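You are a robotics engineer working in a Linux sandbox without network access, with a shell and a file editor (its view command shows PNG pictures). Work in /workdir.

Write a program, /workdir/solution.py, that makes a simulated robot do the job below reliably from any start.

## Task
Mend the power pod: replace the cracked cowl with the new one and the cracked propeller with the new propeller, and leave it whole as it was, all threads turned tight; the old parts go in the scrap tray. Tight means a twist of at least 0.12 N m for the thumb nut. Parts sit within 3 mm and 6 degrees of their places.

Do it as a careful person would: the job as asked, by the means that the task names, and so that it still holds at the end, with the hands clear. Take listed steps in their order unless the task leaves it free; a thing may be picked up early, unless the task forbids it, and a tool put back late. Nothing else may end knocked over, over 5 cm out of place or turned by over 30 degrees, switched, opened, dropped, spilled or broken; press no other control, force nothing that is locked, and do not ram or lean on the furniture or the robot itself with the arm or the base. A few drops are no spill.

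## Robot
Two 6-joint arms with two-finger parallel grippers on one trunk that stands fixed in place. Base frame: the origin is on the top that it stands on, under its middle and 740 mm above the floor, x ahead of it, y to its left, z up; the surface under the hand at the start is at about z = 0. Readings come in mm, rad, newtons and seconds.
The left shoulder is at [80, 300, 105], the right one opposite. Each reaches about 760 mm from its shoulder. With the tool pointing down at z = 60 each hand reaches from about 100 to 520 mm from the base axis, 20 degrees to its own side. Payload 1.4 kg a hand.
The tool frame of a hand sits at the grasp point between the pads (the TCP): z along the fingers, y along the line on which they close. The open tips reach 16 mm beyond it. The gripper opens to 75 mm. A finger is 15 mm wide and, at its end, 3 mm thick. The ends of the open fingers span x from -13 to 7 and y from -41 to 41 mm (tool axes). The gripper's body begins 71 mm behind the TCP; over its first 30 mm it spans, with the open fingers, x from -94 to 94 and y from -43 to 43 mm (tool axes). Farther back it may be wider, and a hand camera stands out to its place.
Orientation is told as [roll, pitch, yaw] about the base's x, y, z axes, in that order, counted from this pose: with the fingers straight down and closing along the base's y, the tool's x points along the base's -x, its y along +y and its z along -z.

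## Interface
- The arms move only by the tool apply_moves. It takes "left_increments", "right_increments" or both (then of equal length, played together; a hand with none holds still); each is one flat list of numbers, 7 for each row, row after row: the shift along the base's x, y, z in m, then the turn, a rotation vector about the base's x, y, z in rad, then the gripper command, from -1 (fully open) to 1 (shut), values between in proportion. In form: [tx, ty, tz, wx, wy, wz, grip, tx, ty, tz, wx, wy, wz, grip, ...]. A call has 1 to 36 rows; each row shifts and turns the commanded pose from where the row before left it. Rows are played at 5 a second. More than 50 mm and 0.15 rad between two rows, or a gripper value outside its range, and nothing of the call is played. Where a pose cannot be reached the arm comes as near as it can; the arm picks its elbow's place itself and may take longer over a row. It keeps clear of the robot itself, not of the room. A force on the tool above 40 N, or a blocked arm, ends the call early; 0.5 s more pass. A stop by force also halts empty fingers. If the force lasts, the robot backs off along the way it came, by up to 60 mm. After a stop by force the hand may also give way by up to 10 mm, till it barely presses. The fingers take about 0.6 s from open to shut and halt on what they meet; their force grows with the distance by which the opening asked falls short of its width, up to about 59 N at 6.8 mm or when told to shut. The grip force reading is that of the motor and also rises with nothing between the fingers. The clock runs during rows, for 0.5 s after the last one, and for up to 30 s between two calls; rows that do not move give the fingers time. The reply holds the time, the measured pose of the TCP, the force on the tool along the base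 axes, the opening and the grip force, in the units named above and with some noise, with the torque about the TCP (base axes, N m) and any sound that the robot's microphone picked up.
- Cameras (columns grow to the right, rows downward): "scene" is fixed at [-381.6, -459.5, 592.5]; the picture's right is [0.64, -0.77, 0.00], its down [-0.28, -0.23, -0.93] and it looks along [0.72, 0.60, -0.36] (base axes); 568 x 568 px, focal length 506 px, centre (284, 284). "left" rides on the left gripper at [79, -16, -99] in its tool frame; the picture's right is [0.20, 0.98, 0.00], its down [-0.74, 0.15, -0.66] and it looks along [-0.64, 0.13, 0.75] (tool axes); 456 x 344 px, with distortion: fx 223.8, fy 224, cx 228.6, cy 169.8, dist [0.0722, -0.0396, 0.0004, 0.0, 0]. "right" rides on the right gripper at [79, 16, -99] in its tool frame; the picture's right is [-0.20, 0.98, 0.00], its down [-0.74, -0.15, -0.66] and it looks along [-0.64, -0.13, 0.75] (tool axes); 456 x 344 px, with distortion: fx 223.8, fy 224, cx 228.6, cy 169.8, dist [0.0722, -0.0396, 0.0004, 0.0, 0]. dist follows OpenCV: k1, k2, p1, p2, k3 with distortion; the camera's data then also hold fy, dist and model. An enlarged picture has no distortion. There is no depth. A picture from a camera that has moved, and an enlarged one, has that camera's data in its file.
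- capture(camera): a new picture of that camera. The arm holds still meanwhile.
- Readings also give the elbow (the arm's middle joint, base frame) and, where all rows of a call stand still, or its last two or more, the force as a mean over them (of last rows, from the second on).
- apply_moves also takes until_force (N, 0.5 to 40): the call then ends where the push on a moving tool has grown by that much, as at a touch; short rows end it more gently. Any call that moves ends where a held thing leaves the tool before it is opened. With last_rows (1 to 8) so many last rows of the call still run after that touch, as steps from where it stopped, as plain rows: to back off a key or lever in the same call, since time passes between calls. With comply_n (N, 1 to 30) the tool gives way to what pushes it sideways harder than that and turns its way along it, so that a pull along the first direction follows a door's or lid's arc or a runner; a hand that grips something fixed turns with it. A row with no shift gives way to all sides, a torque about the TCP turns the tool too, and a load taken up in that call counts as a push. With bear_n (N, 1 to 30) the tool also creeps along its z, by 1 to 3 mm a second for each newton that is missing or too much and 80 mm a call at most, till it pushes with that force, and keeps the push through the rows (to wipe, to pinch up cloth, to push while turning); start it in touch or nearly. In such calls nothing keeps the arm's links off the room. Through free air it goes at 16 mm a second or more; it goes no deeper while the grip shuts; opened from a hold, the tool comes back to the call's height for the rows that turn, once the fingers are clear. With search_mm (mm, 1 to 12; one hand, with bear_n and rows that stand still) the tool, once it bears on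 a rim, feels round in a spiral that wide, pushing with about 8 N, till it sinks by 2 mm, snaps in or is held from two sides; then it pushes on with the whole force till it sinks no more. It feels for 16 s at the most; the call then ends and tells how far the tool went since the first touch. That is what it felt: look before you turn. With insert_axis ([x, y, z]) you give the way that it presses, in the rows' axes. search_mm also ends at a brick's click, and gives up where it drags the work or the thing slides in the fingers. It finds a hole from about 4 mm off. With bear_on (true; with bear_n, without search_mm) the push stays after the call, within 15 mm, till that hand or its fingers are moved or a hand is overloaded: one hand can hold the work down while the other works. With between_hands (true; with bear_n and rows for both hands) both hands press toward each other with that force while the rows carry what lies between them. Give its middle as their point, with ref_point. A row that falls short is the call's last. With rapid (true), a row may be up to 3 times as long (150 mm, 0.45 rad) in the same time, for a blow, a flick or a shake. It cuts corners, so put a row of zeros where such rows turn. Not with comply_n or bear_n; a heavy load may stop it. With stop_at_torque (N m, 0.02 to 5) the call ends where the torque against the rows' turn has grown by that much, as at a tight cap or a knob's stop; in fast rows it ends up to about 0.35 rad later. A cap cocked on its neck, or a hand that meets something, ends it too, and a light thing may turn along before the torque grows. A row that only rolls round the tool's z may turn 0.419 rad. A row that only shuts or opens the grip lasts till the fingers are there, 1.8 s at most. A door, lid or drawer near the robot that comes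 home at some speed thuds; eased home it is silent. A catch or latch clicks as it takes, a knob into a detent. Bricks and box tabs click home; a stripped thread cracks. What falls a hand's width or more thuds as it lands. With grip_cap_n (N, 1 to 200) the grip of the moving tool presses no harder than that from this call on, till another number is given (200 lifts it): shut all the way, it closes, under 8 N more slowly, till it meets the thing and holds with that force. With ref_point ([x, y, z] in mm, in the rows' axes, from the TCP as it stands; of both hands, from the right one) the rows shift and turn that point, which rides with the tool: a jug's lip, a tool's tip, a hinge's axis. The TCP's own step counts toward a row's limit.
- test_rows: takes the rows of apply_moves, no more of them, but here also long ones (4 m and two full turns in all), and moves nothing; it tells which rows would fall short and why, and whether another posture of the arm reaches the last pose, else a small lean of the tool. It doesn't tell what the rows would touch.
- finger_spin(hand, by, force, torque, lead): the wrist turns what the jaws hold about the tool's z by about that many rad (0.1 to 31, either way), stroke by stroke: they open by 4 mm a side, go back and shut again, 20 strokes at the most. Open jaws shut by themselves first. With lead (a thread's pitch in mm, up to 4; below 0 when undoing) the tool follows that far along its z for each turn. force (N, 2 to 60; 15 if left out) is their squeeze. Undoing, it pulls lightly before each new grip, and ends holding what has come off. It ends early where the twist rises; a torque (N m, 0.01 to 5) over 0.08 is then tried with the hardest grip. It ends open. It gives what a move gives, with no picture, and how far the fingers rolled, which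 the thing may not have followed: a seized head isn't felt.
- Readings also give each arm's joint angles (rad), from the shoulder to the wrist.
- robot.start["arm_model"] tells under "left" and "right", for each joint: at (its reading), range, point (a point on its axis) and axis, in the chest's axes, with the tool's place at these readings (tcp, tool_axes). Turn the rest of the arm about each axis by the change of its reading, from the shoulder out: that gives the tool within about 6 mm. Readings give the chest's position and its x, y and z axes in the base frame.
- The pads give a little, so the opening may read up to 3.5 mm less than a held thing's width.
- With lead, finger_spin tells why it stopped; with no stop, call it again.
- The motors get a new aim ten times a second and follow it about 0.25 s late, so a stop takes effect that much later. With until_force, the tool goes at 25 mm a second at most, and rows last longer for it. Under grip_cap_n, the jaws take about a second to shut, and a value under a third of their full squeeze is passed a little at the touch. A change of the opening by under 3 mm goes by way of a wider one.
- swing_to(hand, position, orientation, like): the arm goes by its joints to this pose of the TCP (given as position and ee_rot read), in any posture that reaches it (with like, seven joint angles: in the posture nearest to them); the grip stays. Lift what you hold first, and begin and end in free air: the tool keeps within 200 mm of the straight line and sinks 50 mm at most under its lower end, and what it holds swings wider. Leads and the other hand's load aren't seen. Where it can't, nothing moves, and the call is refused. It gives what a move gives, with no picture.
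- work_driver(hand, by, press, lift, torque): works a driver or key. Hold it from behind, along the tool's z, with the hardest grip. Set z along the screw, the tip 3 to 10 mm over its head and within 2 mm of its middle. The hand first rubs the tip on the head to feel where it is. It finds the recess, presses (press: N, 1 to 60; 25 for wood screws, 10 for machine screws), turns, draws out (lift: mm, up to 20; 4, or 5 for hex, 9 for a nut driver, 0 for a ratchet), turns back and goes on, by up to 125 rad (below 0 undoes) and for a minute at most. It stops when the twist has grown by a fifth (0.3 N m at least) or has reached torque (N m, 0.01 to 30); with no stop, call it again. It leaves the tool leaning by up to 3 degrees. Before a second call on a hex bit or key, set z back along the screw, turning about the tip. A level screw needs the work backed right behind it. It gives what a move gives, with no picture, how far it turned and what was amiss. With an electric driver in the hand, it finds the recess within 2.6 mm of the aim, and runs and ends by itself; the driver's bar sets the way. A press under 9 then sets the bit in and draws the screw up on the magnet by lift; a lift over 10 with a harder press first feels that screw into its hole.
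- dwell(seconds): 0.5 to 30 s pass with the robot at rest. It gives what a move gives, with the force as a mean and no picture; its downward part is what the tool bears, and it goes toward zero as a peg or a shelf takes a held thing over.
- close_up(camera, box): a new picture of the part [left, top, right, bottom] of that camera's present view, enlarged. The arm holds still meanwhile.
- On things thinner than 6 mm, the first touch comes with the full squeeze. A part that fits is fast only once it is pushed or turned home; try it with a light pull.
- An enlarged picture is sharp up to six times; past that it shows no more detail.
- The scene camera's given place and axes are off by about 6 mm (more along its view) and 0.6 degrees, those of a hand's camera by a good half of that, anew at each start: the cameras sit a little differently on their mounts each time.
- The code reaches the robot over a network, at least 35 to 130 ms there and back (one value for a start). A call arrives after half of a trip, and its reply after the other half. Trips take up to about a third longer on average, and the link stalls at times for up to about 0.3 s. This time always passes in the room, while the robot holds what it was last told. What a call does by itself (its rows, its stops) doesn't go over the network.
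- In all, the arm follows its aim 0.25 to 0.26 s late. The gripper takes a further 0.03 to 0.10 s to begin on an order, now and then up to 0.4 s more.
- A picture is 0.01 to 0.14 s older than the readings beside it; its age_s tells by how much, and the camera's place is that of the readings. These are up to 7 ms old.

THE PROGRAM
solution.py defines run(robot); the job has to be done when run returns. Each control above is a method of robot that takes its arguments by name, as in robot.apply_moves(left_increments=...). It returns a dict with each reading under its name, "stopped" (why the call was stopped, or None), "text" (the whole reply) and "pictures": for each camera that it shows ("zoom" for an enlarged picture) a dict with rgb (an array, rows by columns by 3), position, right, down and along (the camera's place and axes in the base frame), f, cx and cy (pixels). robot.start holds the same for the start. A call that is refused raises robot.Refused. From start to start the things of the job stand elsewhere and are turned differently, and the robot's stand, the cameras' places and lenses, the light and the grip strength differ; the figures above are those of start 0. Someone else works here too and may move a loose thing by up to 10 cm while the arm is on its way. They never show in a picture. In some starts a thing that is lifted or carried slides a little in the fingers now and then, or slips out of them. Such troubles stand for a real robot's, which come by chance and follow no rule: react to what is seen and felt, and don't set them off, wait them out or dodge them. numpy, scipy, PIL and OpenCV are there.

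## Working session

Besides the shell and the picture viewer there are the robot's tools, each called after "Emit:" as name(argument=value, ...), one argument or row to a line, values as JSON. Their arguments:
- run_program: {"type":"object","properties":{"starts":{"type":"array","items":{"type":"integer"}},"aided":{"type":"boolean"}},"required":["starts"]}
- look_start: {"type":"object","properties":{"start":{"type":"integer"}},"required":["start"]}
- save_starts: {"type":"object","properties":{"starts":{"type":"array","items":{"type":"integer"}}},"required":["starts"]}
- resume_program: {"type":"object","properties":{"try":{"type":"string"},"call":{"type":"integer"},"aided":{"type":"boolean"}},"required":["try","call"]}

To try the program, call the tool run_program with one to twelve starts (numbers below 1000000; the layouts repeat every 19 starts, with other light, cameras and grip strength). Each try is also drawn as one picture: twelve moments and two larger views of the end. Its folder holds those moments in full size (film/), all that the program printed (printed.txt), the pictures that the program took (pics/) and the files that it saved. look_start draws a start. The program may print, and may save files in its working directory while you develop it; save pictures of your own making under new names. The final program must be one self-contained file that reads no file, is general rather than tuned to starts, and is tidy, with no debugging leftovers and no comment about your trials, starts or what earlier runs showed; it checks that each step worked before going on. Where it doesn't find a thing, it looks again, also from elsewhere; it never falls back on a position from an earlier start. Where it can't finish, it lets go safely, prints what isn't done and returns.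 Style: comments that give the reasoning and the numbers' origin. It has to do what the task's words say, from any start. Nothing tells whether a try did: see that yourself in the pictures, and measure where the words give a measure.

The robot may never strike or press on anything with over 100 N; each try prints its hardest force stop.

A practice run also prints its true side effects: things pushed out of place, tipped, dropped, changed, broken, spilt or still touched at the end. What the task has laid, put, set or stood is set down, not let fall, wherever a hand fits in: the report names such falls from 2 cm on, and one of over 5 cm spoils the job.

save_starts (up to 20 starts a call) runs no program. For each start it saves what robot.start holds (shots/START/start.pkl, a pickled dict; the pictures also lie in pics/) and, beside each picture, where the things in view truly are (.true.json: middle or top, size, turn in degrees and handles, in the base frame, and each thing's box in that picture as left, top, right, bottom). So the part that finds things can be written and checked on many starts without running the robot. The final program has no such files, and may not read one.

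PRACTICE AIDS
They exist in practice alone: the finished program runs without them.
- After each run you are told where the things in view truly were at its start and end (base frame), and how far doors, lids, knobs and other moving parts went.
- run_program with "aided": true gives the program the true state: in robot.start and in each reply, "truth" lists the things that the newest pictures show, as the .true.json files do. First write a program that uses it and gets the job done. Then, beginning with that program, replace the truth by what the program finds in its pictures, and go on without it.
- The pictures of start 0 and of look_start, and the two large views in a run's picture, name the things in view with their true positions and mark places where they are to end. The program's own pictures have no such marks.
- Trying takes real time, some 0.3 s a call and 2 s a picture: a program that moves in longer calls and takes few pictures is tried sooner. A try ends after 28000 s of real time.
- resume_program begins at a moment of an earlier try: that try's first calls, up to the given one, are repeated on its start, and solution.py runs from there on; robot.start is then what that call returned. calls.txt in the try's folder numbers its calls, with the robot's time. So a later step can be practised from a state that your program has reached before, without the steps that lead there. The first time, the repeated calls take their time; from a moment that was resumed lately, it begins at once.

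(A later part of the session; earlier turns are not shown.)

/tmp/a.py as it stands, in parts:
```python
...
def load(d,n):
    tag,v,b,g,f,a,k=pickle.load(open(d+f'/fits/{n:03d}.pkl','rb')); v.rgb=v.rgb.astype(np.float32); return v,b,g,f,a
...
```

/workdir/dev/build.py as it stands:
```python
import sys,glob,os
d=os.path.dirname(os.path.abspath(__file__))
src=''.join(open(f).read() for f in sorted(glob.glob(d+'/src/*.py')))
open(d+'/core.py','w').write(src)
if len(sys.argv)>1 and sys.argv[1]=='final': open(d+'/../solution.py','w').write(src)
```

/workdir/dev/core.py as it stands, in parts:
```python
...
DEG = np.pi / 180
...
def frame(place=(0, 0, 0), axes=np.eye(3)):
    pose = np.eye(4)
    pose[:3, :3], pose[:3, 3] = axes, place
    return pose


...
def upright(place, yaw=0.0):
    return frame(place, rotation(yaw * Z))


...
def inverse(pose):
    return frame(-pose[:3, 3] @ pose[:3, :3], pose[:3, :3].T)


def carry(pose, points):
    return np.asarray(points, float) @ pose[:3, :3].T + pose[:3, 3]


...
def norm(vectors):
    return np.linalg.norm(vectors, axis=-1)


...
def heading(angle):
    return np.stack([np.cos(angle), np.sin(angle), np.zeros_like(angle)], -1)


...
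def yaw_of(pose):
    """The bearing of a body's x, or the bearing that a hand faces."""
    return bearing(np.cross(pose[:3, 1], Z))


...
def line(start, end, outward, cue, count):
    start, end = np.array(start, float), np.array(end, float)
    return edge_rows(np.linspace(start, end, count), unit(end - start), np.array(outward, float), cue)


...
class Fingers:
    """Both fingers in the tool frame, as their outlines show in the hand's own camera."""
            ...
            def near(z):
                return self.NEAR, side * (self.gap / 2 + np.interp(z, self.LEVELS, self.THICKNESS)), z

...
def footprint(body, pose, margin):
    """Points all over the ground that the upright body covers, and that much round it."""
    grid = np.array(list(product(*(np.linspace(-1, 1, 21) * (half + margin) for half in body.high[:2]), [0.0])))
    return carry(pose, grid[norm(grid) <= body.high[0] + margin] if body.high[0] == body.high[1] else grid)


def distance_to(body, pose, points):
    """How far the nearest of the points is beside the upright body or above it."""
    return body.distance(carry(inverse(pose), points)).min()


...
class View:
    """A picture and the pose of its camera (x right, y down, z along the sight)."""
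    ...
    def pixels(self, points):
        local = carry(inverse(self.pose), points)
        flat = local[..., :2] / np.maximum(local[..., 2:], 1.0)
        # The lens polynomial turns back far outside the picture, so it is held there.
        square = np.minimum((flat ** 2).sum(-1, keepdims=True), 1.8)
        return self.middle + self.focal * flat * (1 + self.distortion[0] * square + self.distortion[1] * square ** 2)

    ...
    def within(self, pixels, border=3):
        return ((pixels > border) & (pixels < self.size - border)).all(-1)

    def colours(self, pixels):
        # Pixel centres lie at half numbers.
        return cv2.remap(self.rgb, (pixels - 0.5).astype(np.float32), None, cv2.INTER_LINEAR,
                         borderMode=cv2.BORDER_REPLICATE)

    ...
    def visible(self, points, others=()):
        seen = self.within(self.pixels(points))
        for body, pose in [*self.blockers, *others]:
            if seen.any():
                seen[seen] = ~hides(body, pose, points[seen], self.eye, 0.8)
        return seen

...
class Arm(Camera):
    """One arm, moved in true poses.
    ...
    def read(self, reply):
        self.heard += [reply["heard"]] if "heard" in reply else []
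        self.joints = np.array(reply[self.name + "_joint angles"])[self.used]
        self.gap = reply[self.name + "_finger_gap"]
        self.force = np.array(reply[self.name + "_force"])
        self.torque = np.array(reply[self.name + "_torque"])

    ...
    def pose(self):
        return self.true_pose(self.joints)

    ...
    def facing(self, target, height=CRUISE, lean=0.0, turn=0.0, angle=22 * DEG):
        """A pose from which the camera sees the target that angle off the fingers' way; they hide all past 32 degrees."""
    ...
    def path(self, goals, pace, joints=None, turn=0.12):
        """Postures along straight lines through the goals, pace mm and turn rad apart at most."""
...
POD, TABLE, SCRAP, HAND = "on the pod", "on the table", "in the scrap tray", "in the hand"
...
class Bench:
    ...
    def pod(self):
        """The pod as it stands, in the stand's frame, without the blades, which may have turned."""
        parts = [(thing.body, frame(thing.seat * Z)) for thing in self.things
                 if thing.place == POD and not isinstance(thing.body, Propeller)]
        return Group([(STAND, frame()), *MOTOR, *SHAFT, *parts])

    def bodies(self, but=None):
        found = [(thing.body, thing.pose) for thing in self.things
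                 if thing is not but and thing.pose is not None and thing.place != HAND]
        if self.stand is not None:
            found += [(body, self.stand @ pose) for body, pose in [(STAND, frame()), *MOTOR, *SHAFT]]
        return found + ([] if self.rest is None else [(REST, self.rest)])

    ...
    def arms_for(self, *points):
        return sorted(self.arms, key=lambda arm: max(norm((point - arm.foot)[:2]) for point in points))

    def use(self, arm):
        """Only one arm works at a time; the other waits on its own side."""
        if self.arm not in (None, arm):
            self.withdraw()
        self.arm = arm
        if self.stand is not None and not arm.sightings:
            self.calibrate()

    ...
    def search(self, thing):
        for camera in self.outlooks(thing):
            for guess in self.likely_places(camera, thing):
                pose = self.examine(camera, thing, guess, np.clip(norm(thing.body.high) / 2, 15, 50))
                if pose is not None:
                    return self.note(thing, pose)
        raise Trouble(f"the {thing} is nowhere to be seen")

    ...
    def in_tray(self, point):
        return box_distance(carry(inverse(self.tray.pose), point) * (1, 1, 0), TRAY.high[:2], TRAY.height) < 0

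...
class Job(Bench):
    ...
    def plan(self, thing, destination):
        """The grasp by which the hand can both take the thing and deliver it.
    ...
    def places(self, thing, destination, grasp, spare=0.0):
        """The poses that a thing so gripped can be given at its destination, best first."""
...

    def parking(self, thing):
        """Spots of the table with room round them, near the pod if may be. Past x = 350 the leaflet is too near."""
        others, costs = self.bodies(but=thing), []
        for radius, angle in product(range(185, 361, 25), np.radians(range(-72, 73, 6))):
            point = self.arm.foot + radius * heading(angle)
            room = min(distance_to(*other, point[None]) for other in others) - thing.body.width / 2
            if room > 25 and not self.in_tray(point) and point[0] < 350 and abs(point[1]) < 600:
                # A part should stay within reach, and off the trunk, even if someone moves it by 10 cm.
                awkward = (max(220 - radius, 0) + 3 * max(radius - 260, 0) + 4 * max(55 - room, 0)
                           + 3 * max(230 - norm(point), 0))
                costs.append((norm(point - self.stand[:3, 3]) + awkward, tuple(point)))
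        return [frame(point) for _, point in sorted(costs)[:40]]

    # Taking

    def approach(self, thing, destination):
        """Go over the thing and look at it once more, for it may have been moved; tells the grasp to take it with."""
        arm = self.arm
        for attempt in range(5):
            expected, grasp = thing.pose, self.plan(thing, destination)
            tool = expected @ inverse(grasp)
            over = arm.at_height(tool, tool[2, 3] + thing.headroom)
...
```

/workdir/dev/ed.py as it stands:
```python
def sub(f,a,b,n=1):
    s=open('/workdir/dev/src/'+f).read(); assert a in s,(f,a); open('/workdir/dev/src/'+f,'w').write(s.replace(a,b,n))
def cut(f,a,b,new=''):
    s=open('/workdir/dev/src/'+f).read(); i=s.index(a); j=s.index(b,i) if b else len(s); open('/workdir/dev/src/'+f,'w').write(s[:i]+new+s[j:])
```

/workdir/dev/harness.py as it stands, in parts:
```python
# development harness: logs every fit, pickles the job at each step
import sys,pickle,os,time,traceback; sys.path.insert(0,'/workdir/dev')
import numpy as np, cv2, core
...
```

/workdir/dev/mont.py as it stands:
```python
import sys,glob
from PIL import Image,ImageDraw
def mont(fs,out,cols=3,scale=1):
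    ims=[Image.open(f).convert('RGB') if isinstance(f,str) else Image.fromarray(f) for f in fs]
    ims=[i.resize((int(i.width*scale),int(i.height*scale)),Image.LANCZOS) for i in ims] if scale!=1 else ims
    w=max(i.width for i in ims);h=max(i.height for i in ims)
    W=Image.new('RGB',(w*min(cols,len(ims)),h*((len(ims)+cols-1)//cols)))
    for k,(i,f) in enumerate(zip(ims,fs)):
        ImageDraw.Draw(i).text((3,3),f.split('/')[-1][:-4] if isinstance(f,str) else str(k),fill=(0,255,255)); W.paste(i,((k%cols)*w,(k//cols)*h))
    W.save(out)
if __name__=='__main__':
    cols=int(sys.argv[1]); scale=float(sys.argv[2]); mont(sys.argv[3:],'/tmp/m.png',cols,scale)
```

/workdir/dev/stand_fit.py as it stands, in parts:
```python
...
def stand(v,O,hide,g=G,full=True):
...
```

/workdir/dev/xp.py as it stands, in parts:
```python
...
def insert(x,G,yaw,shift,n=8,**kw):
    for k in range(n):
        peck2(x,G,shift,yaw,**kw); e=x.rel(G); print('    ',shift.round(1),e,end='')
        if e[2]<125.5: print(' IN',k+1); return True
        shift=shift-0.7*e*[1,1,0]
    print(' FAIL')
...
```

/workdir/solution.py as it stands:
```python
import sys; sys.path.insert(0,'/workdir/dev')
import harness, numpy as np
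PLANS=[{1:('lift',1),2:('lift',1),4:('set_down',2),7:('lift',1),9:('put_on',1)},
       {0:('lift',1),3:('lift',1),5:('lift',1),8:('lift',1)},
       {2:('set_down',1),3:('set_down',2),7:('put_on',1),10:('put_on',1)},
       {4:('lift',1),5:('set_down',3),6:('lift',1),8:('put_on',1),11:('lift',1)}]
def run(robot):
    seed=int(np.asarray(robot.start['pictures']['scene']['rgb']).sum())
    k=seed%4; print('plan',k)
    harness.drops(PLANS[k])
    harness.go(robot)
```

View /tmp/m.png

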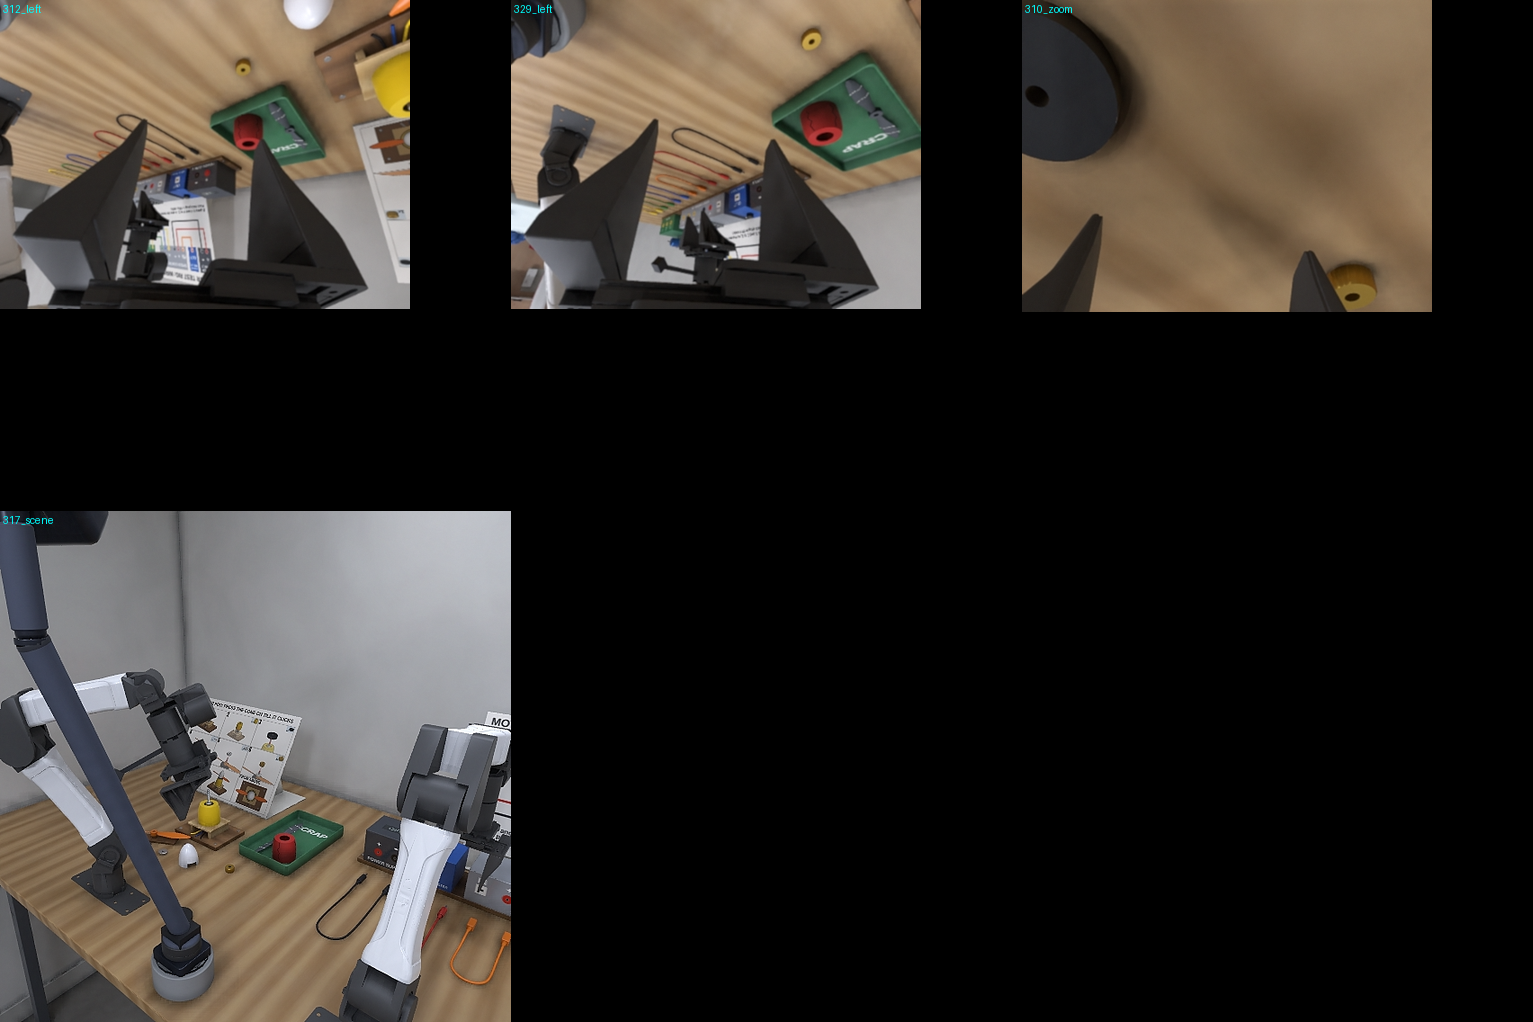

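```bash
cd /workdir/runs; sed -n '/STEP 3/,/STEP 4/p' 037_start11/log.txt | grep  "mv \|TROUBLE\|RECOVER\|INJECT\|PLAN\|-> \[" | grep -v calibrate | cut -c1-215 | sed -n '1,32p'; python3 ../dev/mont.py 2 1 037_start11/fits/094.jpg 037_start11/film/07*.png
```

```text
[112 190s]     mv use/withdraw/travel 6 [245.9 387.5 193.4] [ -0.3 -10.   24.3] F [ 0.3 -1.  -0.8] Tz -0.02 gap 74.8 0.0  
[125 206s] PLAN cracked propeller in the scrap tray [321.2  51.8 116.8] [ -0.  -16.   89.9]
[126 210s]     mv fetch/approach/travel 10 [320.3  48.6 150. ] [ -0.3 -16.5  90.3] F [-3.9 -6.3 -3.8] Tz 0.03 gap 27.3 0.1  
[128 210s]    -> [321.   54.6  99. ] [0.  0.  0.1] TRUE [317.0, 55.0] z[99.0, 108.0] yaw -90.0 tilt 0
[129 212s]     mv fetch/move/push 5 [321.4  53.6 126.2] [  0.1 -16.   90.1] F [ 0.2 -0.7 -0.4] Tz 0.03 gap 27.3 0.2  
[130 214s]     mv settle/move/push 4 [321.2  53.2 116.6] [  0.1 -16.   90.1] F [1.4 1.7 2.9] Tz 0.02 gap 27.3 0.0  
[131 215s]     mv fetch/grip 1 [321.2  53.2 116.9] [  0.2 -16.4  90. ] F [0.7 1.6 2.6] Tz 0.0 gap 16.7 54.9  
[132 217s]     mv fetch/lift/push 8 [321.9  54.2 149.4] [  0.1 -16.5  90.1] F [-1.2 -2.1 -0.8] Tz 0.0 gap 16.7 55.0  
[133 221s]     mv set_down/aimed_at/travel 17 [ 306.7 -266.9  193. ] [ 0.1 -3.9 11. ] F [ 1.7  0.4 -0.3] Tz 0.02 gap 16.7 55.1  
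[134 221s]    -> [ 416.  -233.1    0. ] [ 0.   0.  92.8] TRUE [412.0, -228.0] z[0.0, 30.0] yaw -87.0 tilt 0
[135 224s]     mv set_down/travel 9 [ 415.7 -270.1  136.1] [  0.3 -16.1   2.8] F [3.5 0.4 0.8] Tz 0.01 gap 16.7 55.1  
[135 224s] INJECTED DROP cracked propeller
[136 226s]     mv set_down/travel 1 [ 415.7 -270.   136.1] [  0.3 -16.1   2.7] F [1.9 0.5 0.4] Tz 0.0 gap 24.8 0.1  {'heard': 'thud'}
[137 227s]     mv set_down/travel 1 [ 415.7 -270.1  136.1] [  0.3 -16.1   2.8] F [-0.4  0.2 -0.4] Tz 0.02 gap 0.1 42.0  
[137 227s] TROUBLE the right hand was stopped (the held thing left the tool)
[137 227s] RECOVER
[138 227s]     mv recover/grip 1 [ 415.7 -270.1  136.1] [  0.3 -16.1   2.8] F [ 0.4 -0.1 -0.2] Tz -0.01 gap 0.1 42.1  
[139 228s]     mv recover/grip 1 [ 415.7 -270.1  136.1] [  0.3 -16.1   2.8] F [ 1.4  0.9 -0.2] Tz 0.02 gap 27.0 0.2  
[140 231s]     mv outlooks/aimed_at/travel 8 [ 349.5 -291.4  196.4] [-0.2 -8.2  4.5] F [2.3 0.  1.4] Tz 0.02 gap 74.4 0.0  
[150 240s]     mv outlooks/aimed_at/travel 5 [ 401.5 -269.   194.6] [-0.1 -9.9  8.1] F [-1.9 -0.8 -1.4] Tz -0.01 gap 74.4 0.0  
[156 247s]     mv outlooks/aimed_at/travel 7 [ 295.2 -263.9  194.5] [ 0.2 -5.  11.8] F [ 1.2 -0.3  1. ] Tz -0.02 gap 74.4 0.0  
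[162 253s]     mv outlooks/aimed_at/travel 6 [ 214.7 -255.7  196. ] [-0.2 -9.7 21.3] F [-0.7 -0.3  0.1] Tz -0.03 gap 74.4 0.0  
[168 260s]     mv outlooks/aimed_at/travel 14 [ 386.5 -454.9  194.9] [  0.1 -12.4 -22.3] F [-1.9  0.4 -2.3] Tz -0.02 gap 74.4 0.1  
[174 266s]     mv outlooks/aimed_at/travel 7 [ 295.3 -461.9  193.6] [ -0.   -4.8 -31.8] F [ 1.7 -0.9  0.9] Tz 0.01 gap 74.4 0.0  
[180 276s]     mv outlooks/aimed_at/travel 20 [402.6 -75.6 198.3] [ -0.2 -15.6  35.5] F [-1.5 -1.9 -1.7] Tz 0.04 gap 74.4 0.2  
[185 282s]     mv outlooks/aimed_at/travel 7 [305.9 -64.8 193. ] [ 0.1 -9.4 45.8] F [2.3 2.  1.3] Tz 0.0 gap 74.4 0.0  
[191 291s]     mv outlooks/aimed_at/travel 24 [ 151.4 -431.1  196.9] [  0.  -10.6 -49.6] F [1.3 0.1 0.7] Tz -0.01 gap 74.4 0.0  
[194 291s]    -> [ 455.3 -463.5    0. ] [ 0.   0.  -2.5] TRUE [414.0, -267.0] z[4.0, 13.0] yaw -176.0 tilt 0
[194 291s] PLAN cracked propeller in the scrap tray [ 455.3 -463.5   16.8] [ 0.   0.  87.5]
[195 300s]     mv fetch/approach/travel 27 [ 454.2 -466.3   94.3] [-3.6  2.2 86.9] F [-4.4  3.6 18.3] Tz -0.03 gap 26.6 0.1  
[197 306s]     mv outlooks/aimed_at/travel 22 [ 374.9 -441.7  143.9] [  3.6 -11.3 -21.9] F [ 1.1 -0.8  0.7] Tz 0.02 gap 74.6 0.1  
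[199 306s]    -> [ 458.3 -399.1    0. ] [  0.    0.  177.8] TRUE [414.0, -267.0] z[4.0, 13.0] yaw -176.0 tilt 0
```

View /tmp/m.png

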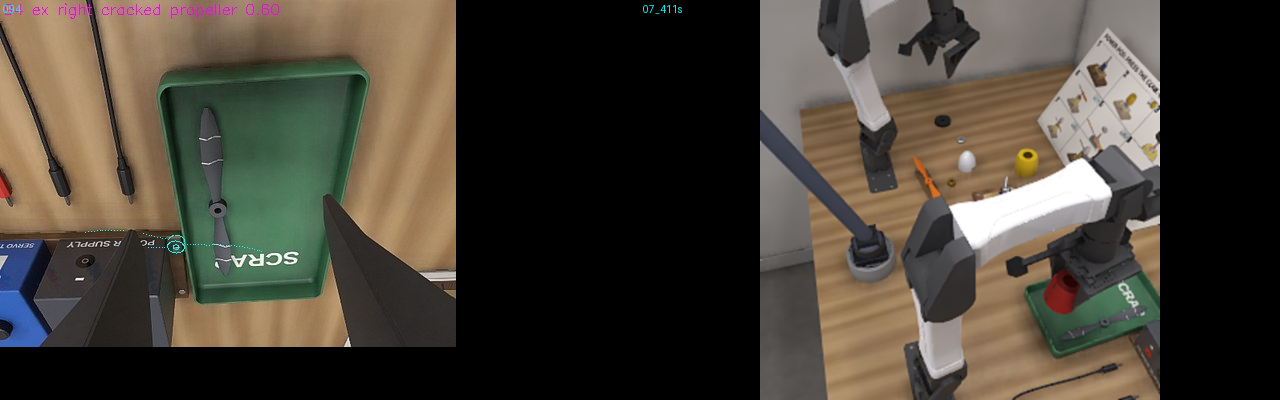

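```bash
cd /workdir/runs; python3 - <<'EOF'
import glob,re,numpy as np,ast
# events: a thing lying still on the table jumps while not held
for f in sorted(glob.glob('0[23]*_start*/log.txt')):
    if f.startswith('037') and 'start0' not in f: continue
    L=open(f).read().split('\n'); last={}
    for i,l in enumerate(L):
        m=re.search(r'fit \d+ ex (left|right) (.*?) [\d.]+/\d+ \[(.*?)\].* d \[(.*)\]',l)
        if m and i and 'approach/travel' in L[i-1] and '-> None' in L[i+1]:
            g=np.array(m.group(3).split(),float)-np.array(m.group(4).split(),float)
            ts=[x.split('TRUE')[1][:16] for x in L[i+1:i+14] if 'TRUE' in x]
            print(f.split('/')[0],m.group(2),g[:2].round(),ts[:1],ts[1:2])
EOF
```

```text
033_start13 thumb nut [214. 441.] [' [251.0, 492.0] '] [' [269.0, 517.0] ']
033_start14 thumb nut [272. 449.] [' [275.0, 377.0] '] [' [275.0, 377.0] ']
033_start202 cone [242. 323.] [' [276.0, 413.0] '] [' [276.0, 413.0] ']
034_start201 cone [282. 230.] [' [358.0, 192.0] '] [' [358.0, 192.0] ']
037_start0 backplate [190. 134.] [' [127.0, 121.0] '] [' [95.0, 113.0] z']
037_start0 backplate [190. 134.] [' [95.0, 113.0] z'] [' [95.0, 113.0] z']
037_start0 backplate [190. 134.] [' [95.0, 113.0] z'] [' [95.0, 113.0] z']
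037_start0 backplate [191. 134.] [' [95.0, 113.0] z'] [' [95.0, 113.0] z']
037_start0 backplate [190. 134.] [' [95.0, 113.0] z'] [' [95.0, 113.0] z']
```

```bash
cd /workdir/dev; cat > cover.py <<'EOF'
import sys,pickle; sys.path.insert(0,'/workdir/dev')
import harness,core
from core import *
import matplotlib; matplotlib.use('Agg'); import matplotlib.pyplot as plt
job=pickle.load(open('/workdir/runs/036_start310/state7.pkl','rb')); arm=job.arms[0]; arm.held=None
G=np.array(list(product(range(0,620,6),range(-100,760,6),[5.0])))
def seen(pose):
    v=arm.lens; v.pose=pose@arm.camera; v.blockers=[(Fingers(75),pose)]
    ok=v.visible(G,job.bodies(but=job.backplate))&v.within(v.pixels(G),18)&((carry(inverse(v.pose),G))[:,2]>30)&(norm(G-v.eye)<520)
    return ok
fig,ax=plt.subplots(2,3,figsize=(15,10))
for a,L in zip(ax.ravel(),[(190,134),(265,300),(150,500),(330,180),(430,500),(300,600)]):
    L=np.r_[L,0.]; tot=np.zeros(len(G),int); txt=[]
    for k,turn in enumerate((0,75,-75)):
        p=arm.facing(L,turn=turn*DEG); tot+=seen(p)*(1<<k); txt.append(f'{p[:2,3].round()} {np.degrees(np.arccos(-p[2,2])):.0f}')
    a.scatter(G[:,1],G[:,0],c=np.c_[tot&1,(tot>>1)&1,(tot>>2)&1]*0.9,s=9,marker='s'); t=np.linspace(0,7,60); a.plot(L[1]+105*np.cos(t),L[0]+105*np.sin(t),'k'); a.plot(300,80,'yo'); a.set_aspect(1); a.invert_xaxis(); a.set_title(' | '.join(txt),fontsize=9)
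plt.tight_layout(); plt.savefig('/tmp/m.png',dpi=70)
EOF
python3 cover.py
```

```text
Traceback (most recent call last):
  File "/workdir/dev/cover.py", line 4, in <module>
    import matplotlib; matplotlib.use('Agg'); import matplotlib.pyplot as plt
    ^^^^^^^^^^^^^^^^^
ModuleNotFoundError: No module named 'matplotlib'
```

View /tmp/m.png

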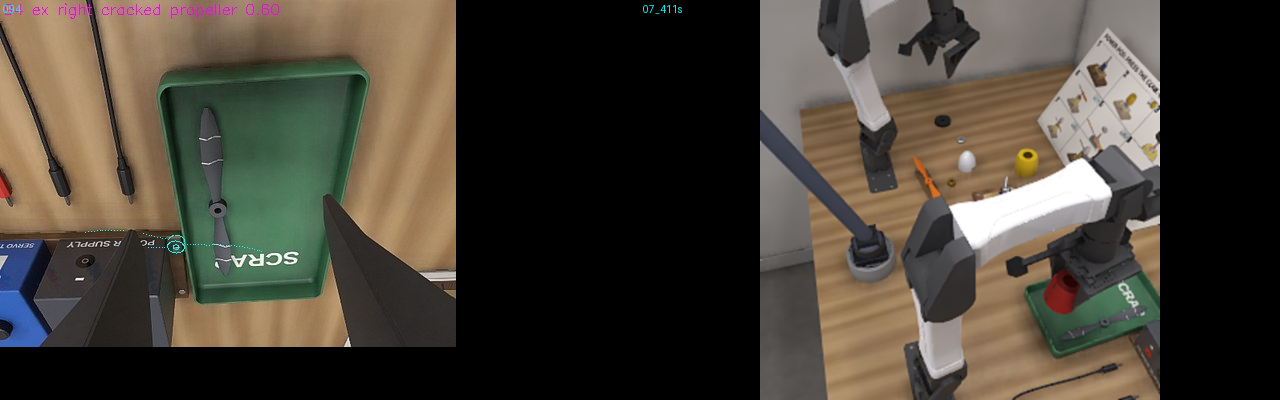

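```bash
cd /workdir/dev; cat > cover.py <<'EOF'
import sys,pickle; sys.path.insert(0,'/workdir/dev')
import harness,core
from core import *
from mont import mont
job=pickle.load(open('/workdir/runs/036_start310/state7.pkl','rb')); arm=job.arms[0]; arm.held=None
xs,ys=range(620,-60,-6),range(760,-100,-6)
G=np.array(list(product(xs,ys,[5.0])))
def seen(pose):
    v=arm.lens; v.pose=pose@arm.camera; v.blockers=[(Fingers(75),pose)]
    return v.visible(G,job.bodies(but=job.backplate))&v.within(v.pixels(G),18)&((carry(inverse(v.pose),G))[:,2]>30)&(norm(G-v.eye)<520)
def px(p): return int((760-p[1])/2),int((620-p[0])/2)
ims=[]
for L in [(190,134),(265,300),(150,500),(330,180),(430,500),(300,600)]:
    L=np.r_[L,0.]; ch=[]; txt=[]
    for k,turn in enumerate((0,75,-75)):
        p=arm.facing(L,turn=turn*DEG); ch.append(seen(p).reshape(len(xs),len(ys))); txt.append(f'{p[:2,3].round()} {np.degrees(np.arccos(-p[2,2])):.0f}')
    im=cv2.resize((np.dstack(ch)*200).astype(np.uint8),None,fx=3,fy=3,interpolation=0)
    cv2.circle(im,px(L),52,(255,128,0),2); cv2.circle(im,px(arm.foot),25,(255,255,255),2); cv2.circle(im,px((0,0)),25,(255,255,255),2); ims.append(im); print(L,txt)
mont(ims,'/tmp/m.png',3)
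EOF
python3 cover.py
```

```text
[190. 134.   0.] ['[171. 183.] 13', '[126. 149.] 15', '[201. 193.] 13']
[265. 300.   0.] ['[220. 315.] 13', '[220. 259.] 15', '[220. 346.] 15']
[150. 500.   0.] ['[112. 452.] 13', '[163. 429.] 15', '[ 97. 490.] 10']
[330. 180.   0.] ['[272. 222.] 8', '[267. 166.] 8', '[328. 229.] 8']
[430. 500.   0.] ['[352. 475.] 10', '[395. 437.] 10', '[382. 525.] 10']
[300. 600.   0.] ['[238. 546.] 10', '[297. 536.] 8', '[246. 604.] 10']
```

View /tmp/m.png

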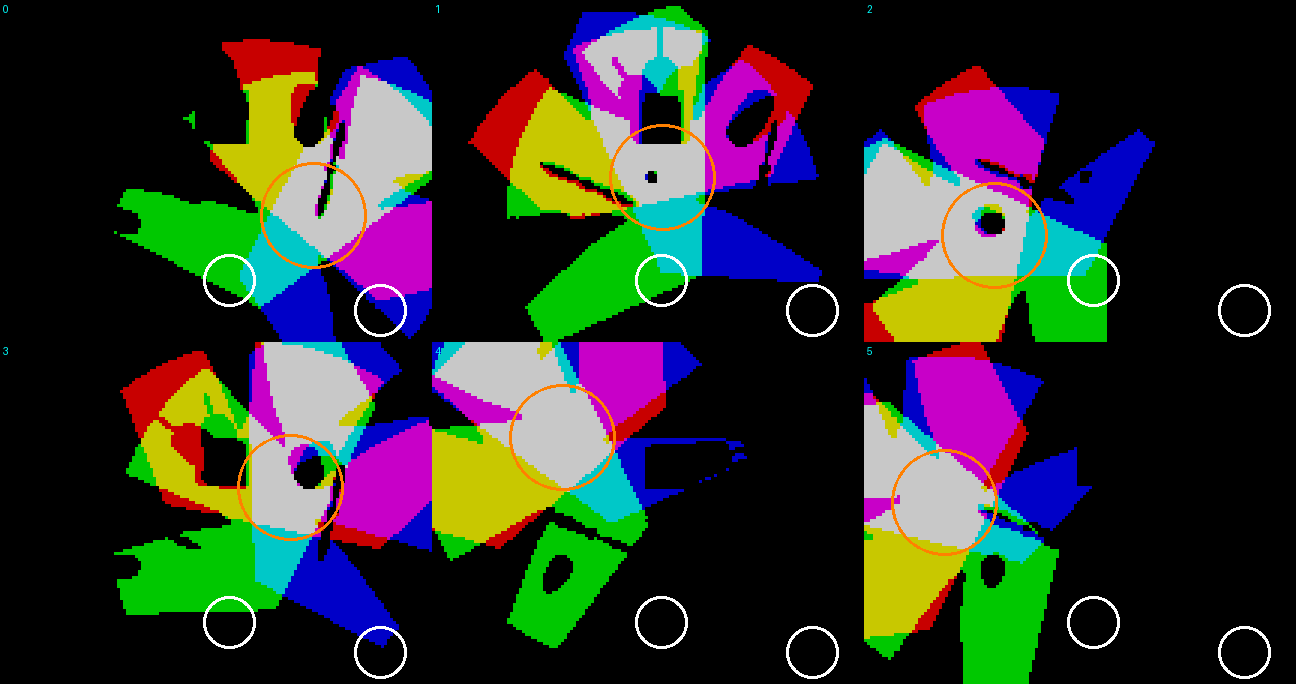

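```bash
cd /workdir/dev; nproc; cat > moved.py <<'EOF'
import sys,pickle,glob; sys.path.insert(0,'/workdir/dev')
import harness,core
from core import *
from multiprocessing import Pool
harness.log=lambda *a:None
Arm.clear_of_itself=lambda s,g,o:norm(g[:2,3]-s.foot[:2])>120
def case(a):
    run,k=a; rng=np.random.default_rng(k*1000+len(run)+sum(map(ord,run))); out=[]
    job=pickle.load(open(f'{run}/state{k}.pkl','rb')); th,dest=job.steps[0]; p0=th.pose.copy(); n=0
    while n<8:
        th.pose=frame(rng.uniform(65,100)*heading(rng.uniform(0,7)))@p0
        if th is job.new_propeller: th.pose=th.pose@upright((0,0,0),rng.uniform(-.5,.5))
        fp=footprint(th.body,th.pose,0)*(1,1,0); P=th.pose[:3,3]
        room=min(distance_to(*o,fp) for o in job.bodies(but=th))
        if room<8 or job.in_tray(P) or norm(P[:2])<95 or min(norm(fp[:,:2]-a.foot[:2]).min() for a in job.arms)<90: continue
        n+=1
        job.arm=job.arms_for(P,job.stand[:3,3])[0]
        try:
            g=job.plan(th,dest); r='ok' if next(job.places(th,dest,g,job.SPARE),None) is not None else 'via table'
        except Trouble: r='NONE'
        out.append((r,run.split('/')[-1],str(th),job.arm.name,bool(job.arm.sightings),P[:2].round().tolist(),round(room)))
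    return out
if __name__=='__main__':
    runs=sorted(glob.glob('/workdir/runs/03[46]_start*'))
    R=sum(Pool(8).map(case,[(r,k) for r in runs for k in (6,7,8,9,10,11)]),[])
    from collections import Counter
    print(Counter((r[2],r[0]) for r in R))
    for r in R:
        if r[0]!='ok': print(*r)
EOF
time python3 moved.py 2>&1 | tail -70
```

```text
2
Counter({('new cowl', 'ok'): 128, ('backplate', 'ok'): 127, ('new propeller', 'ok'): 123, ('cone', 'ok'): 122, ('washer', 'ok'): 118, ('thumb nut', 'ok'): 107, ('thumb nut', 'NONE'): 21, ('washer', 'NONE'): 10, ('cone', 'NONE'): 6, ('new propeller', 'NONE'): 5, ('backplate', 'NONE'): 1})
NONE 034_start1003 new propeller left True [173.0, 333.0] 55
NONE 034_start1003 washer left True [97.0, 200.0] 119
NONE 034_start1003 thumb nut left True [160.0, 244.0] 96
NONE 034_start1003 thumb nut left True [150.0, 225.0] 102
NONE 034_start1011 thumb nut left True [178.0, 296.0] 52
NONE 034_start15 washer left True [116.0, 195.0] 104
NONE 034_start15 washer left True [129.0, 224.0] 94
NONE 034_start15 thumb nut left True [168.0, 258.0] 85
NONE 034_start201 new propeller left True [170.0, 277.0] 32
NONE 034_start201 thumb nut left True [316.0, 200.0] 11
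NONE 034_start201 thumb nut left True [318.0, 186.0] 22
NONE 034_start201 thumb nut left True [318.0, 198.0] 15
NONE 034_start2022 cone left True [176.0, 309.0] 45
NONE 034_start2022 cone left True [175.0, 318.0] 42
NONE 034_start3037 thumb nut left True [292.0, 148.0] 8
NONE 034_start4040 washer left True [166.0, 250.0] 63
NONE 034_start4040 washer left True [165.0, 254.0] 67
NONE 034_start4040 cone left True [174.0, 266.0] 66
NONE 034_start5058 washer left True [326.0, 204.0] 14
NONE 034_start5058 thumb nut left True [178.0, 312.0] 41
NONE 034_start5058 thumb nut left True [156.0, 256.0] 97
NONE 034_start5058 thumb nut left True [151.0, 243.0] 111
NONE 034_start60007 new propeller left True [167.0, 309.0] 68
NONE 034_start60007 new propeller left True [171.0, 318.0] 68
NONE 034_start60007 thumb nut left True [126.0, 205.0] 70
NONE 034_start70111 backplate left True [176.0, 287.0] 36
NONE 034_start70111 thumb nut left True [178.0, 306.0] 124
NONE 034_start70111 thumb nut left True [174.0, 292.0] 128
NONE 036_start1011 thumb nut left True [172.0, 273.0] 72
NONE 036_start1011 cone left True [159.0, 362.0] 130
NONE 036_start1011 cone left True [168.0, 335.0] 124
NONE 036_start15 new propeller left True [251.0, 239.0] 9
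NONE 036_start15 thumb nut left True [125.0, 222.0] 62
NONE 036_start15 cone left True [141.0, 213.0] 99
NONE 036_start306 washer left True [163.0, 347.0] 72
NONE 036_start306 thumb nut left True [163.0, 250.0] 86
NONE 036_start306 thumb nut left True [170.0, 298.0] 89
NONE 036_start306 thumb nut left True [165.0, 330.0] 116
NONE 036_start310 washer left True [154.0, 245.0] 23
NONE 036_start310 washer left True [168.0, 345.0] 54
NONE 036_start310 washer left True [169.0, 262.0] 13
NONE 036_start310 thumb nut left True [168.0, 321.0] 58
NONE 036_start310 thumb nut left True [173.0, 295.0] 34
real	0m39.080s
user	1m15.290s
sys	0m0.523s
```

```bash
cd /workdir/dev; cat > moved2.py <<'EOF'
import sys,pickle,glob,re; sys.path.insert(0,'/workdir/dev')
import harness,core
from core import *
from multiprocessing import Pool
harness.log=lambda *a:None
Arm.clear_of_itself=lambda s,g,o:norm(g[:2,3]-s.foot[:2])>120 and norm(g[:2,3])>100
def case(run):
    rng=np.random.default_rng(sum(map(ord,run))); out=[]; spots=[]
    job=pickle.load(open(f'{run}/state0.pkl','rb')); late=pickle.load(open(f'{run}/state6.pkl','rb')); job.arms=late.arms; job.tray.pose=late.tray.pose
    for a in job.arms: a.held=None
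    for th,dest in job.steps:
        if dest==POD:
            p0=th.pose.copy(); n=0
            while n<10:
                th.pose=frame(rng.uniform(65,100)*heading(rng.uniform(0,7)))@p0
                if th is job.new_propeller: th.pose=th.pose@upright((0,0,0),rng.uniform(-.5,.5))
                fp=footprint(th.body,th.pose,0)*(1,1,0); P=th.pose[:3,3]
                room=min(distance_to(*o,fp) for o in job.bodies(but=th))
                if room<8 or job.in_tray(P) or norm(P[:2])<100 or min(norm(fp[:,:2]-a.foot[:2]).min() for a in job.arms)<90: continue
                n+=1; job.arm=job.arms_for(P,job.stand[:3,3])[0]
                try:
                    g=job.plan(th,dest); r='ok' if next(job.places(th,dest,g,job.SPARE),None) is not None else 'via table'
                except Trouble: r='NONE'
                out.append((r,run.split('/')[-1],str(th),job.arm.name,bool(job.arm.sightings),p0[:2,3].round().tolist(),P[:2].round().tolist(),round(room)))
            th.pose=p0
        ends=[th.pose,{POD:job.stand,SCRAP:job.tray.pose,TABLE:th.pose}[dest]]; job.arm=job.arms_for(*(p[:3,3] for p in ends))[0]
        g=job.plan(th,dest); pose=next(job.places(th,dest,g))
        if th is job.new_propeller: job.rest=upright(th.pose[:3,3]*(1,1,0),yaw_of(th.pose))
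        th.pose,th.place=pose,dest
        if dest==TABLE: spots.append(tuple(pose[:2,3].round().astype(int).tolist()))
    return out,(run.split('/')[-1],job.stand[:2,3].round().tolist(),spots)
if __name__=='__main__':
    runs={}
    for r in sorted(glob.glob('/workdir/runs/03[1-6]_start*/state6.pkl')): runs[int(re.search(r'start(\d+)',r).group(1))%19]=r[:-11]
    R=Pool(2).map(case,list(runs.values()))
    for _,s in R: print(*s)
    R=sum((r for r,_ in R),[])
    from collections import Counter
    print(len(runs),Counter(r[0] for r in R))
    for r in R:
        if r[0]!='ok': print(*r)
EOF
python3 - <<'EOF'
from ed import *
cut('60_job.py','    def parking','    # Taking','''    def parking(self, thing):
        """Spots of the table with room round them, best first. Past x = 350 the leaflet is too near."""
        others, costs = self.bodies(but=thing), []
        for radius, angle in product(range(185, 361, 25), np.radians(range(-78, 79, 6))):
            point = self.arm.foot + radius * heading(angle)
            room = min(distance_to(*other, point[None]) for other in others) - thing.body.width / 2
            if room > 25 and not self.in_tray(point) and point[0] < 350 and abs(point[1]) < 600:
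                # Even if someone moves the part by 10 cm, the hand should have room beside its foot, the trunk and the pod.
                way = norm(point - self.stand[:3, 3])
                crowding = sum(max(235 - gap, 0) for gap in (radius, norm(point), way)) + 2 * max(55 - room, 0)
                costs.append((way + 4 * crowding, tuple(point)))
        return [frame(point) for _, point in sorted(costs)[:40]]

''')
EOF
python3 build.py; time python3 moved2.py 2>&1 | tail -70
```

```text
multiprocessing.pool.RemoteTraceback: 
"""
Traceback (most recent call last):
  File "/workdir/dev/moved2.py", line 27, in case
    g=job.plan(th,dest); pose=next(job.places(th,dest,g))
  File "/workdir/dev/harness.py", line 55, in new
    try: r=old(self,*a,**k); return r
           ~~~^^^^^^^^^^^^^
  File "/workdir/dev/core.py", line 1228, in plan
    if next(self.places(thing, goal, grasp, self.SPARE), None) is not None:
       ~~~~^^^^^^^^^^^^^^^^^^^^^^^^^^^^^^^^^^^^^^^^^^^^^^^^^^^
  File "/workdir/dev/core.py", line 1282, in places
    spots = self.parking(thing)
  File "/workdir/dev/core.py", line 1294, in parking
    others, costs = self.bodies(but=thing), []
                    ~~~~~~~~~~~^^^^^^^^^^^
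  File "/workdir/dev/core.py", line 1034, in bodies
    return found + ([] if self.rest is None else [(REST, self.rest)])
                          ^^^^^^^^^
AttributeError: 'Job' object has no attribute 'rest'. Did you mean: 'press'?
"""

The above exception was the direct cause of the following exception:

Traceback (most recent call last):
  File "/workdir/dev/moved2.py", line 35, in <module>
    R=Pool(2).map(case,list(runs.values()))
AttributeError: 'Job' object has no attribute 'rest'
real	0m23.397s
user	0m42.094s
sys	0m0.201s
```

```bash
cd /workdir/dev; sed -i 's/^harness.log=lambda \*a:None/harness.log=lambda *a:None; Job.rest=None/' moved2.py; time python3 moved2.py 2>&1 | tail -70
```

```text
034_start812345 [367.0, 304.0] [(234, 107), (284, 549), (203, 547), (240, -12)]
034_start201 [321.0, 55.0] [(320, 300), (331, 388), (250, 438), (331, 497)]
036_start306 [366.0, 303.0] [(234, 493), (176, 560), (109, 530), (331, 497)]
031_start3 [367.0, 306.0] [(227, 531), (272, 9), (133, 524), (183, 130)]
034_start70111 [368.0, 304.0] [(234, 107), (328, 541), (178, 504), (272, 9)]
034_start3037 [321.0, 54.0] [(264, 418), (343, 426), (198, 490), (309, 524)]
032_start17 [322.0, 56.0] [(250, 438), (331, 497), (178, 503), (257, 571)]
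032_start18 [319.0, 56.0] [(320, 300), (331, 388), (250, 438), (331, 497)]
036_start1011 [368.0, 303.0] [(234, 107), (257, 571), (176, 561), (240, -12)]
036_start310 [367.0, 304.0] [(178, 504), (228, 590), (240, -12), (119, 579)]
032_start7 [368.0, 304.0] [(328, 541), (133, 523), (240, -12), (156, 595)]
034_start2022 [368.0, 306.0] [(328, 541), (251, 512), (228, 590), (119, 579)]
032_start9 [367.0, 306.0] [(328, 541), (198, 110), (109, 530), (257, 571)]
033_start10 [367.0, 303.0] [(132, 523), (327, 541), (271, 591), (186, 583)]
034_start4040 [367.0, 305.0] [(284, 549), (109, 530), (291, 468), (206, -29)]
033_start203 [367.0, 305.0] [(234, 493), (198, 110), (272, 591), (133, 524)]
033_start204 [368.0, 305.0] [(109, 530), (291, 468), (156, 595), (240, -12)]
036_start15 [318.0, 57.0] [(339, 359), (307, 442), (217, 475), (328, 541)]
034_start60007 [318.0, 55.0] [(320, 300), (331, 388), (270, 453), (178, 504)]
19 Counter({'ok': 1133, 'NONE': 7})
NONE 031_start3 backplate left True [183.0, 130.0] [130.0, 205.0] 137
NONE 034_start2022 new propeller left True [212.0, 426.0] [165.0, 339.0] 51
NONE 033_start204 thumb nut left True [291.0, 468.0] [335.0, 401.0] 11
NONE 034_start60007 new propeller left True [232.0, 281.0] [160.0, 328.0] 103
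NONE 034_start60007 new propeller left True [232.0, 281.0] [158.0, 328.0] 99
NONE 034_start60007 new propeller left True [232.0, 281.0] [172.0, 326.0] 73
NONE 034_start60007 new propeller left True [232.0, 281.0] [161.0, 351.0] 77
real	0m47.298s
user	1m32.296s
sys	0m0.295s
```

```bash
cd /workdir/dev; cat > topdown.py <<'EOF'
import sys,json,glob; sys.path.insert(0,'/workdir/dev')
from dbg import *
xs,ys=np.arange(800,-200,-3.),np.arange(1000,-700,-3.)
G=np.stack([*np.meshgrid(xs,ys,indexing='ij'),np.zeros((len(xs),len(ys)))],-1)
ims=[]
for f in sys.argv[1:]:
    d=json.load(open(f[:-4]+'.json')); d['rgb']=np.array(Image.open(f).convert('RGB')); v=View(d)
    im=(v.colours(v.pixels(G))*v.within(v.pixels(G))[...,None]).astype(np.uint8).copy()
    for y in range(-600,1001,200): cv2.line(im,((1000-y)//3,0),((1000-y)//3,400),(0,255,255),1); cv2.putText(im,str(y),((1000-y)//3+2,330),0,0.35,(255,255,255))
    for x in range(0,801,200): cv2.line(im,(0,(800-x)//3),(600,(800-x)//3),(0,255,255),1); cv2.putText(im,str(x),(2,(800-x)//3-2),0,0.35,(255,255,255))
    ims.append(im)
mont(ims,'/tmp/m.png',2)
EOF
cd ../runs; python3 ../dev/topdown.py 035_start301/pics/000_scene.png 035_start302/pics/000_scene.png 035_start303/pics/000_scene.png 035_start309/pics/000_scene.png 035_start304/pics/000_scene.png 035_start306/pics/000_scene.png
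```

```text
(no output)
```

View /tmp/m.png

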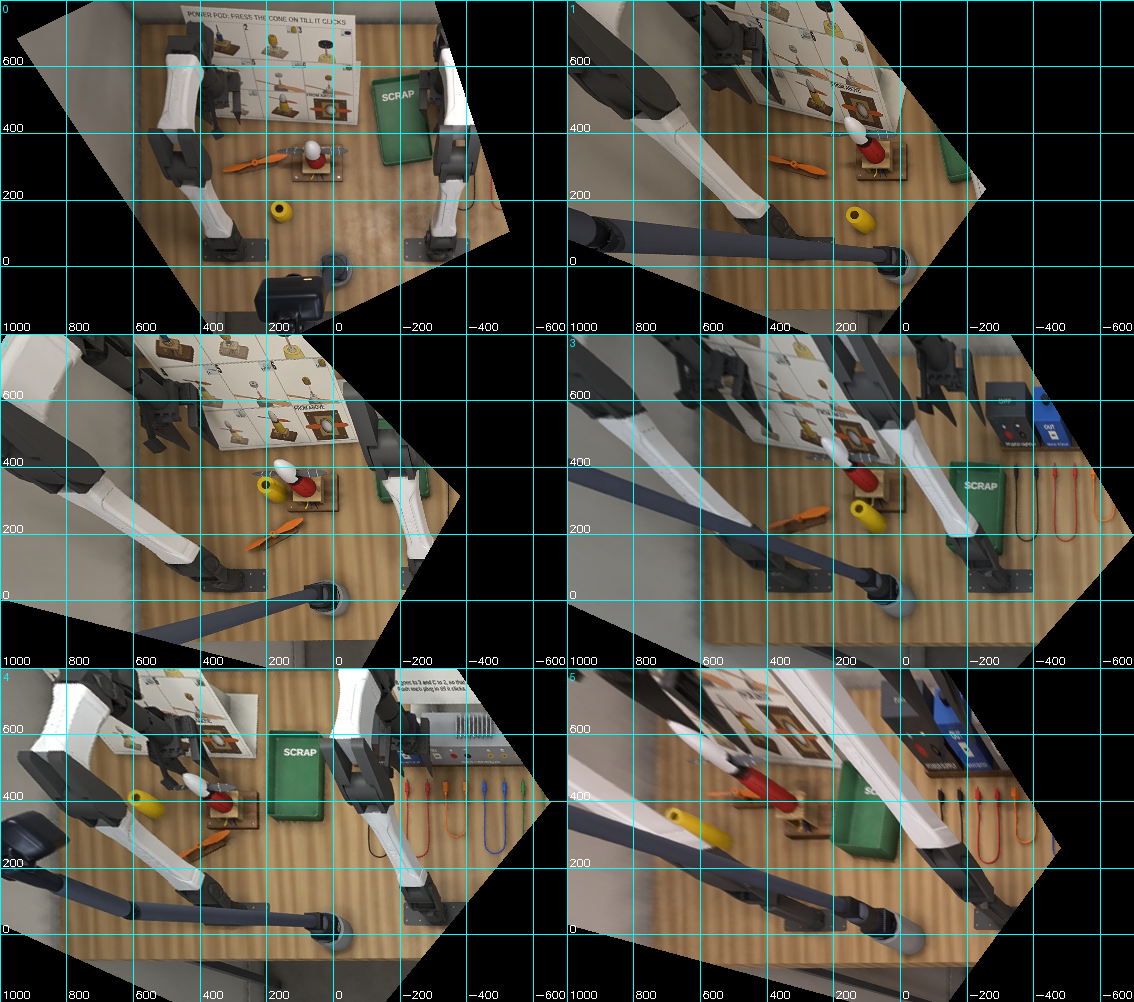

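```bash
cd /workdir/dev; python3 - <<'EOF'
from ed import *
cut('60_job.py','    def parking','    # Taking','''    def parking(self, thing):
        """Spots of the table with room round them, best first.

        Even if someone moves the part by 10 cm, the hand should have room beside the arm's foot, the trunk and
        the pod, and stay off the leaflet just behind the pod and the wall 510 mm beside it."""
        others, pod, costs = self.bodies(but=thing), self.stand[:3, 3], []
        for radius, angle in product(range(185, 361, 25), np.radians(range(-78, 79, 4))):
            point = self.arm.foot + radius * heading(angle)
            room = min(distance_to(*other, point[None]) for other in others) - thing.body.width / 2
            way = norm(point - pod)
            if room > 25 and not self.in_tray(point) and point[0] < pod[0] - 15 and way < 400:
                crowding = np.maximum([235 - radius, 235 - norm(point), 200 - way, way - 320, 55 - room], 0)
                costs.append((crowding @ crowding + way, tuple(point)))
        return [frame(point) for _, point in sorted(costs)[:40]]

''')
EOF
python3 build.py; time python3 moved2.py 2>&1 | tail -70
```

```text
034_start812345 [367.0, 304.0] [(235, 143), (290, 507), (242, 49), (238, 584)]
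034_start201 [321.0, 55.0] [(291, 259), (288, 357), (271, 403), (242, 195)]
036_start306 [366.0, 303.0] [(235, 457), (211, 542), (140, 521), (338, 487)]
031_start3 [367.0, 306.0] [(198, 490), (257, 571), (272, 9), (198, 110)]
034_start70111 [368.0, 304.0] [(235, 143), (344, 522), (185, 499), (257, 29)]
034_start3037 [321.0, 54.0] [(278, 388), (260, 235), (245, 294), (183, -38)]
032_start17 [322.0, 56.0] [(255, 379), (245, 306), (232, 231), (183, -38)]
032_start18 [319.0, 56.0] [(294, 275), (283, 372), (255, 221), (183, -38)]
036_start1011 [368.0, 303.0] [(235, 143), (242, 49), (257, 571), (140, 521)]
036_start310 [367.0, 304.0] [(170, 508), (238, 584), (238, 16), (166, 591)]
032_start7 [368.0, 304.0] [(324, 506), (140, 521), (238, 16), (251, 605)]
034_start2022 [368.0, 306.0] [(290, 508), (238, 584), (228, 531), (157, 568)]
032_start9 [367.0, 306.0] [(324, 506), (257, 571), (198, 110), (125, 526)]
033_start10 [367.0, 303.0] [(140, 521), (343, 521), (250, 605), (186, 583)]
034_start4040 [367.0, 305.0] [(290, 508), (272, 591), (125, 526), (229, -18)]
033_start203 [367.0, 305.0] [(223, 469), (211, 120), (275, 557), (176, 561)]
033_start204 [368.0, 305.0] [(285, 476), (140, 521), (186, 583), (229, -18)]
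036_start15 [318.0, 57.0] [(301, 397), (255, 221), (183, -38), (158, 143)]
034_start60007 [318.0, 55.0] [(288, 357), (294, 276), (171, 122), (183, -38)]
19 Counter({'ok': 1124, 'NONE': 16})
NONE 034_start201 new propeller left True [173.0, 186.0] [167.0, 271.0] 73
NONE 034_start3037 washer left True [245.0, 294.0] [164.0, 328.0] 94
NONE 034_start3037 thumb nut left True [260.0, 235.0] [171.0, 276.0] 111
NONE 032_start17 thumb nut left True [245.0, 306.0] [167.0, 328.0] 68
NONE 032_start17 thumb nut left True [245.0, 306.0] [169.0, 284.0] 94
NONE 032_start18 washer left True [255.0, 221.0] [167.0, 255.0] 20
NONE 032_start18 washer left True [255.0, 221.0] [172.0, 266.0] 27
NONE 036_start310 new propeller left True [249.0, 440.0] [184.0, 465.0] 8
NONE 032_start7 new propeller left True [212.0, 448.0] [285.0, 489.0] 10
NONE 034_start2022 new propeller left True [212.0, 426.0] [142.0, 369.0] 83
NONE 036_start15 new propeller left True [265.0, 310.0] [256.0, 393.0] 13
NONE 034_start60007 new propeller left True [232.0, 281.0] [167.0, 339.0] 90
NONE 034_start60007 new propeller left True [232.0, 281.0] [166.0, 293.0] 62
NONE 034_start60007 new propeller left True [232.0, 281.0] [158.0, 271.0] 41
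NONE 034_start60007 new propeller left True [232.0, 281.0] [165.0, 347.0] 63
NONE 034_start60007 new propeller left True [232.0, 281.0] [163.0, 263.0] 31
real	0m49.265s
user	1m36.517s
sys	0m0.299s
```

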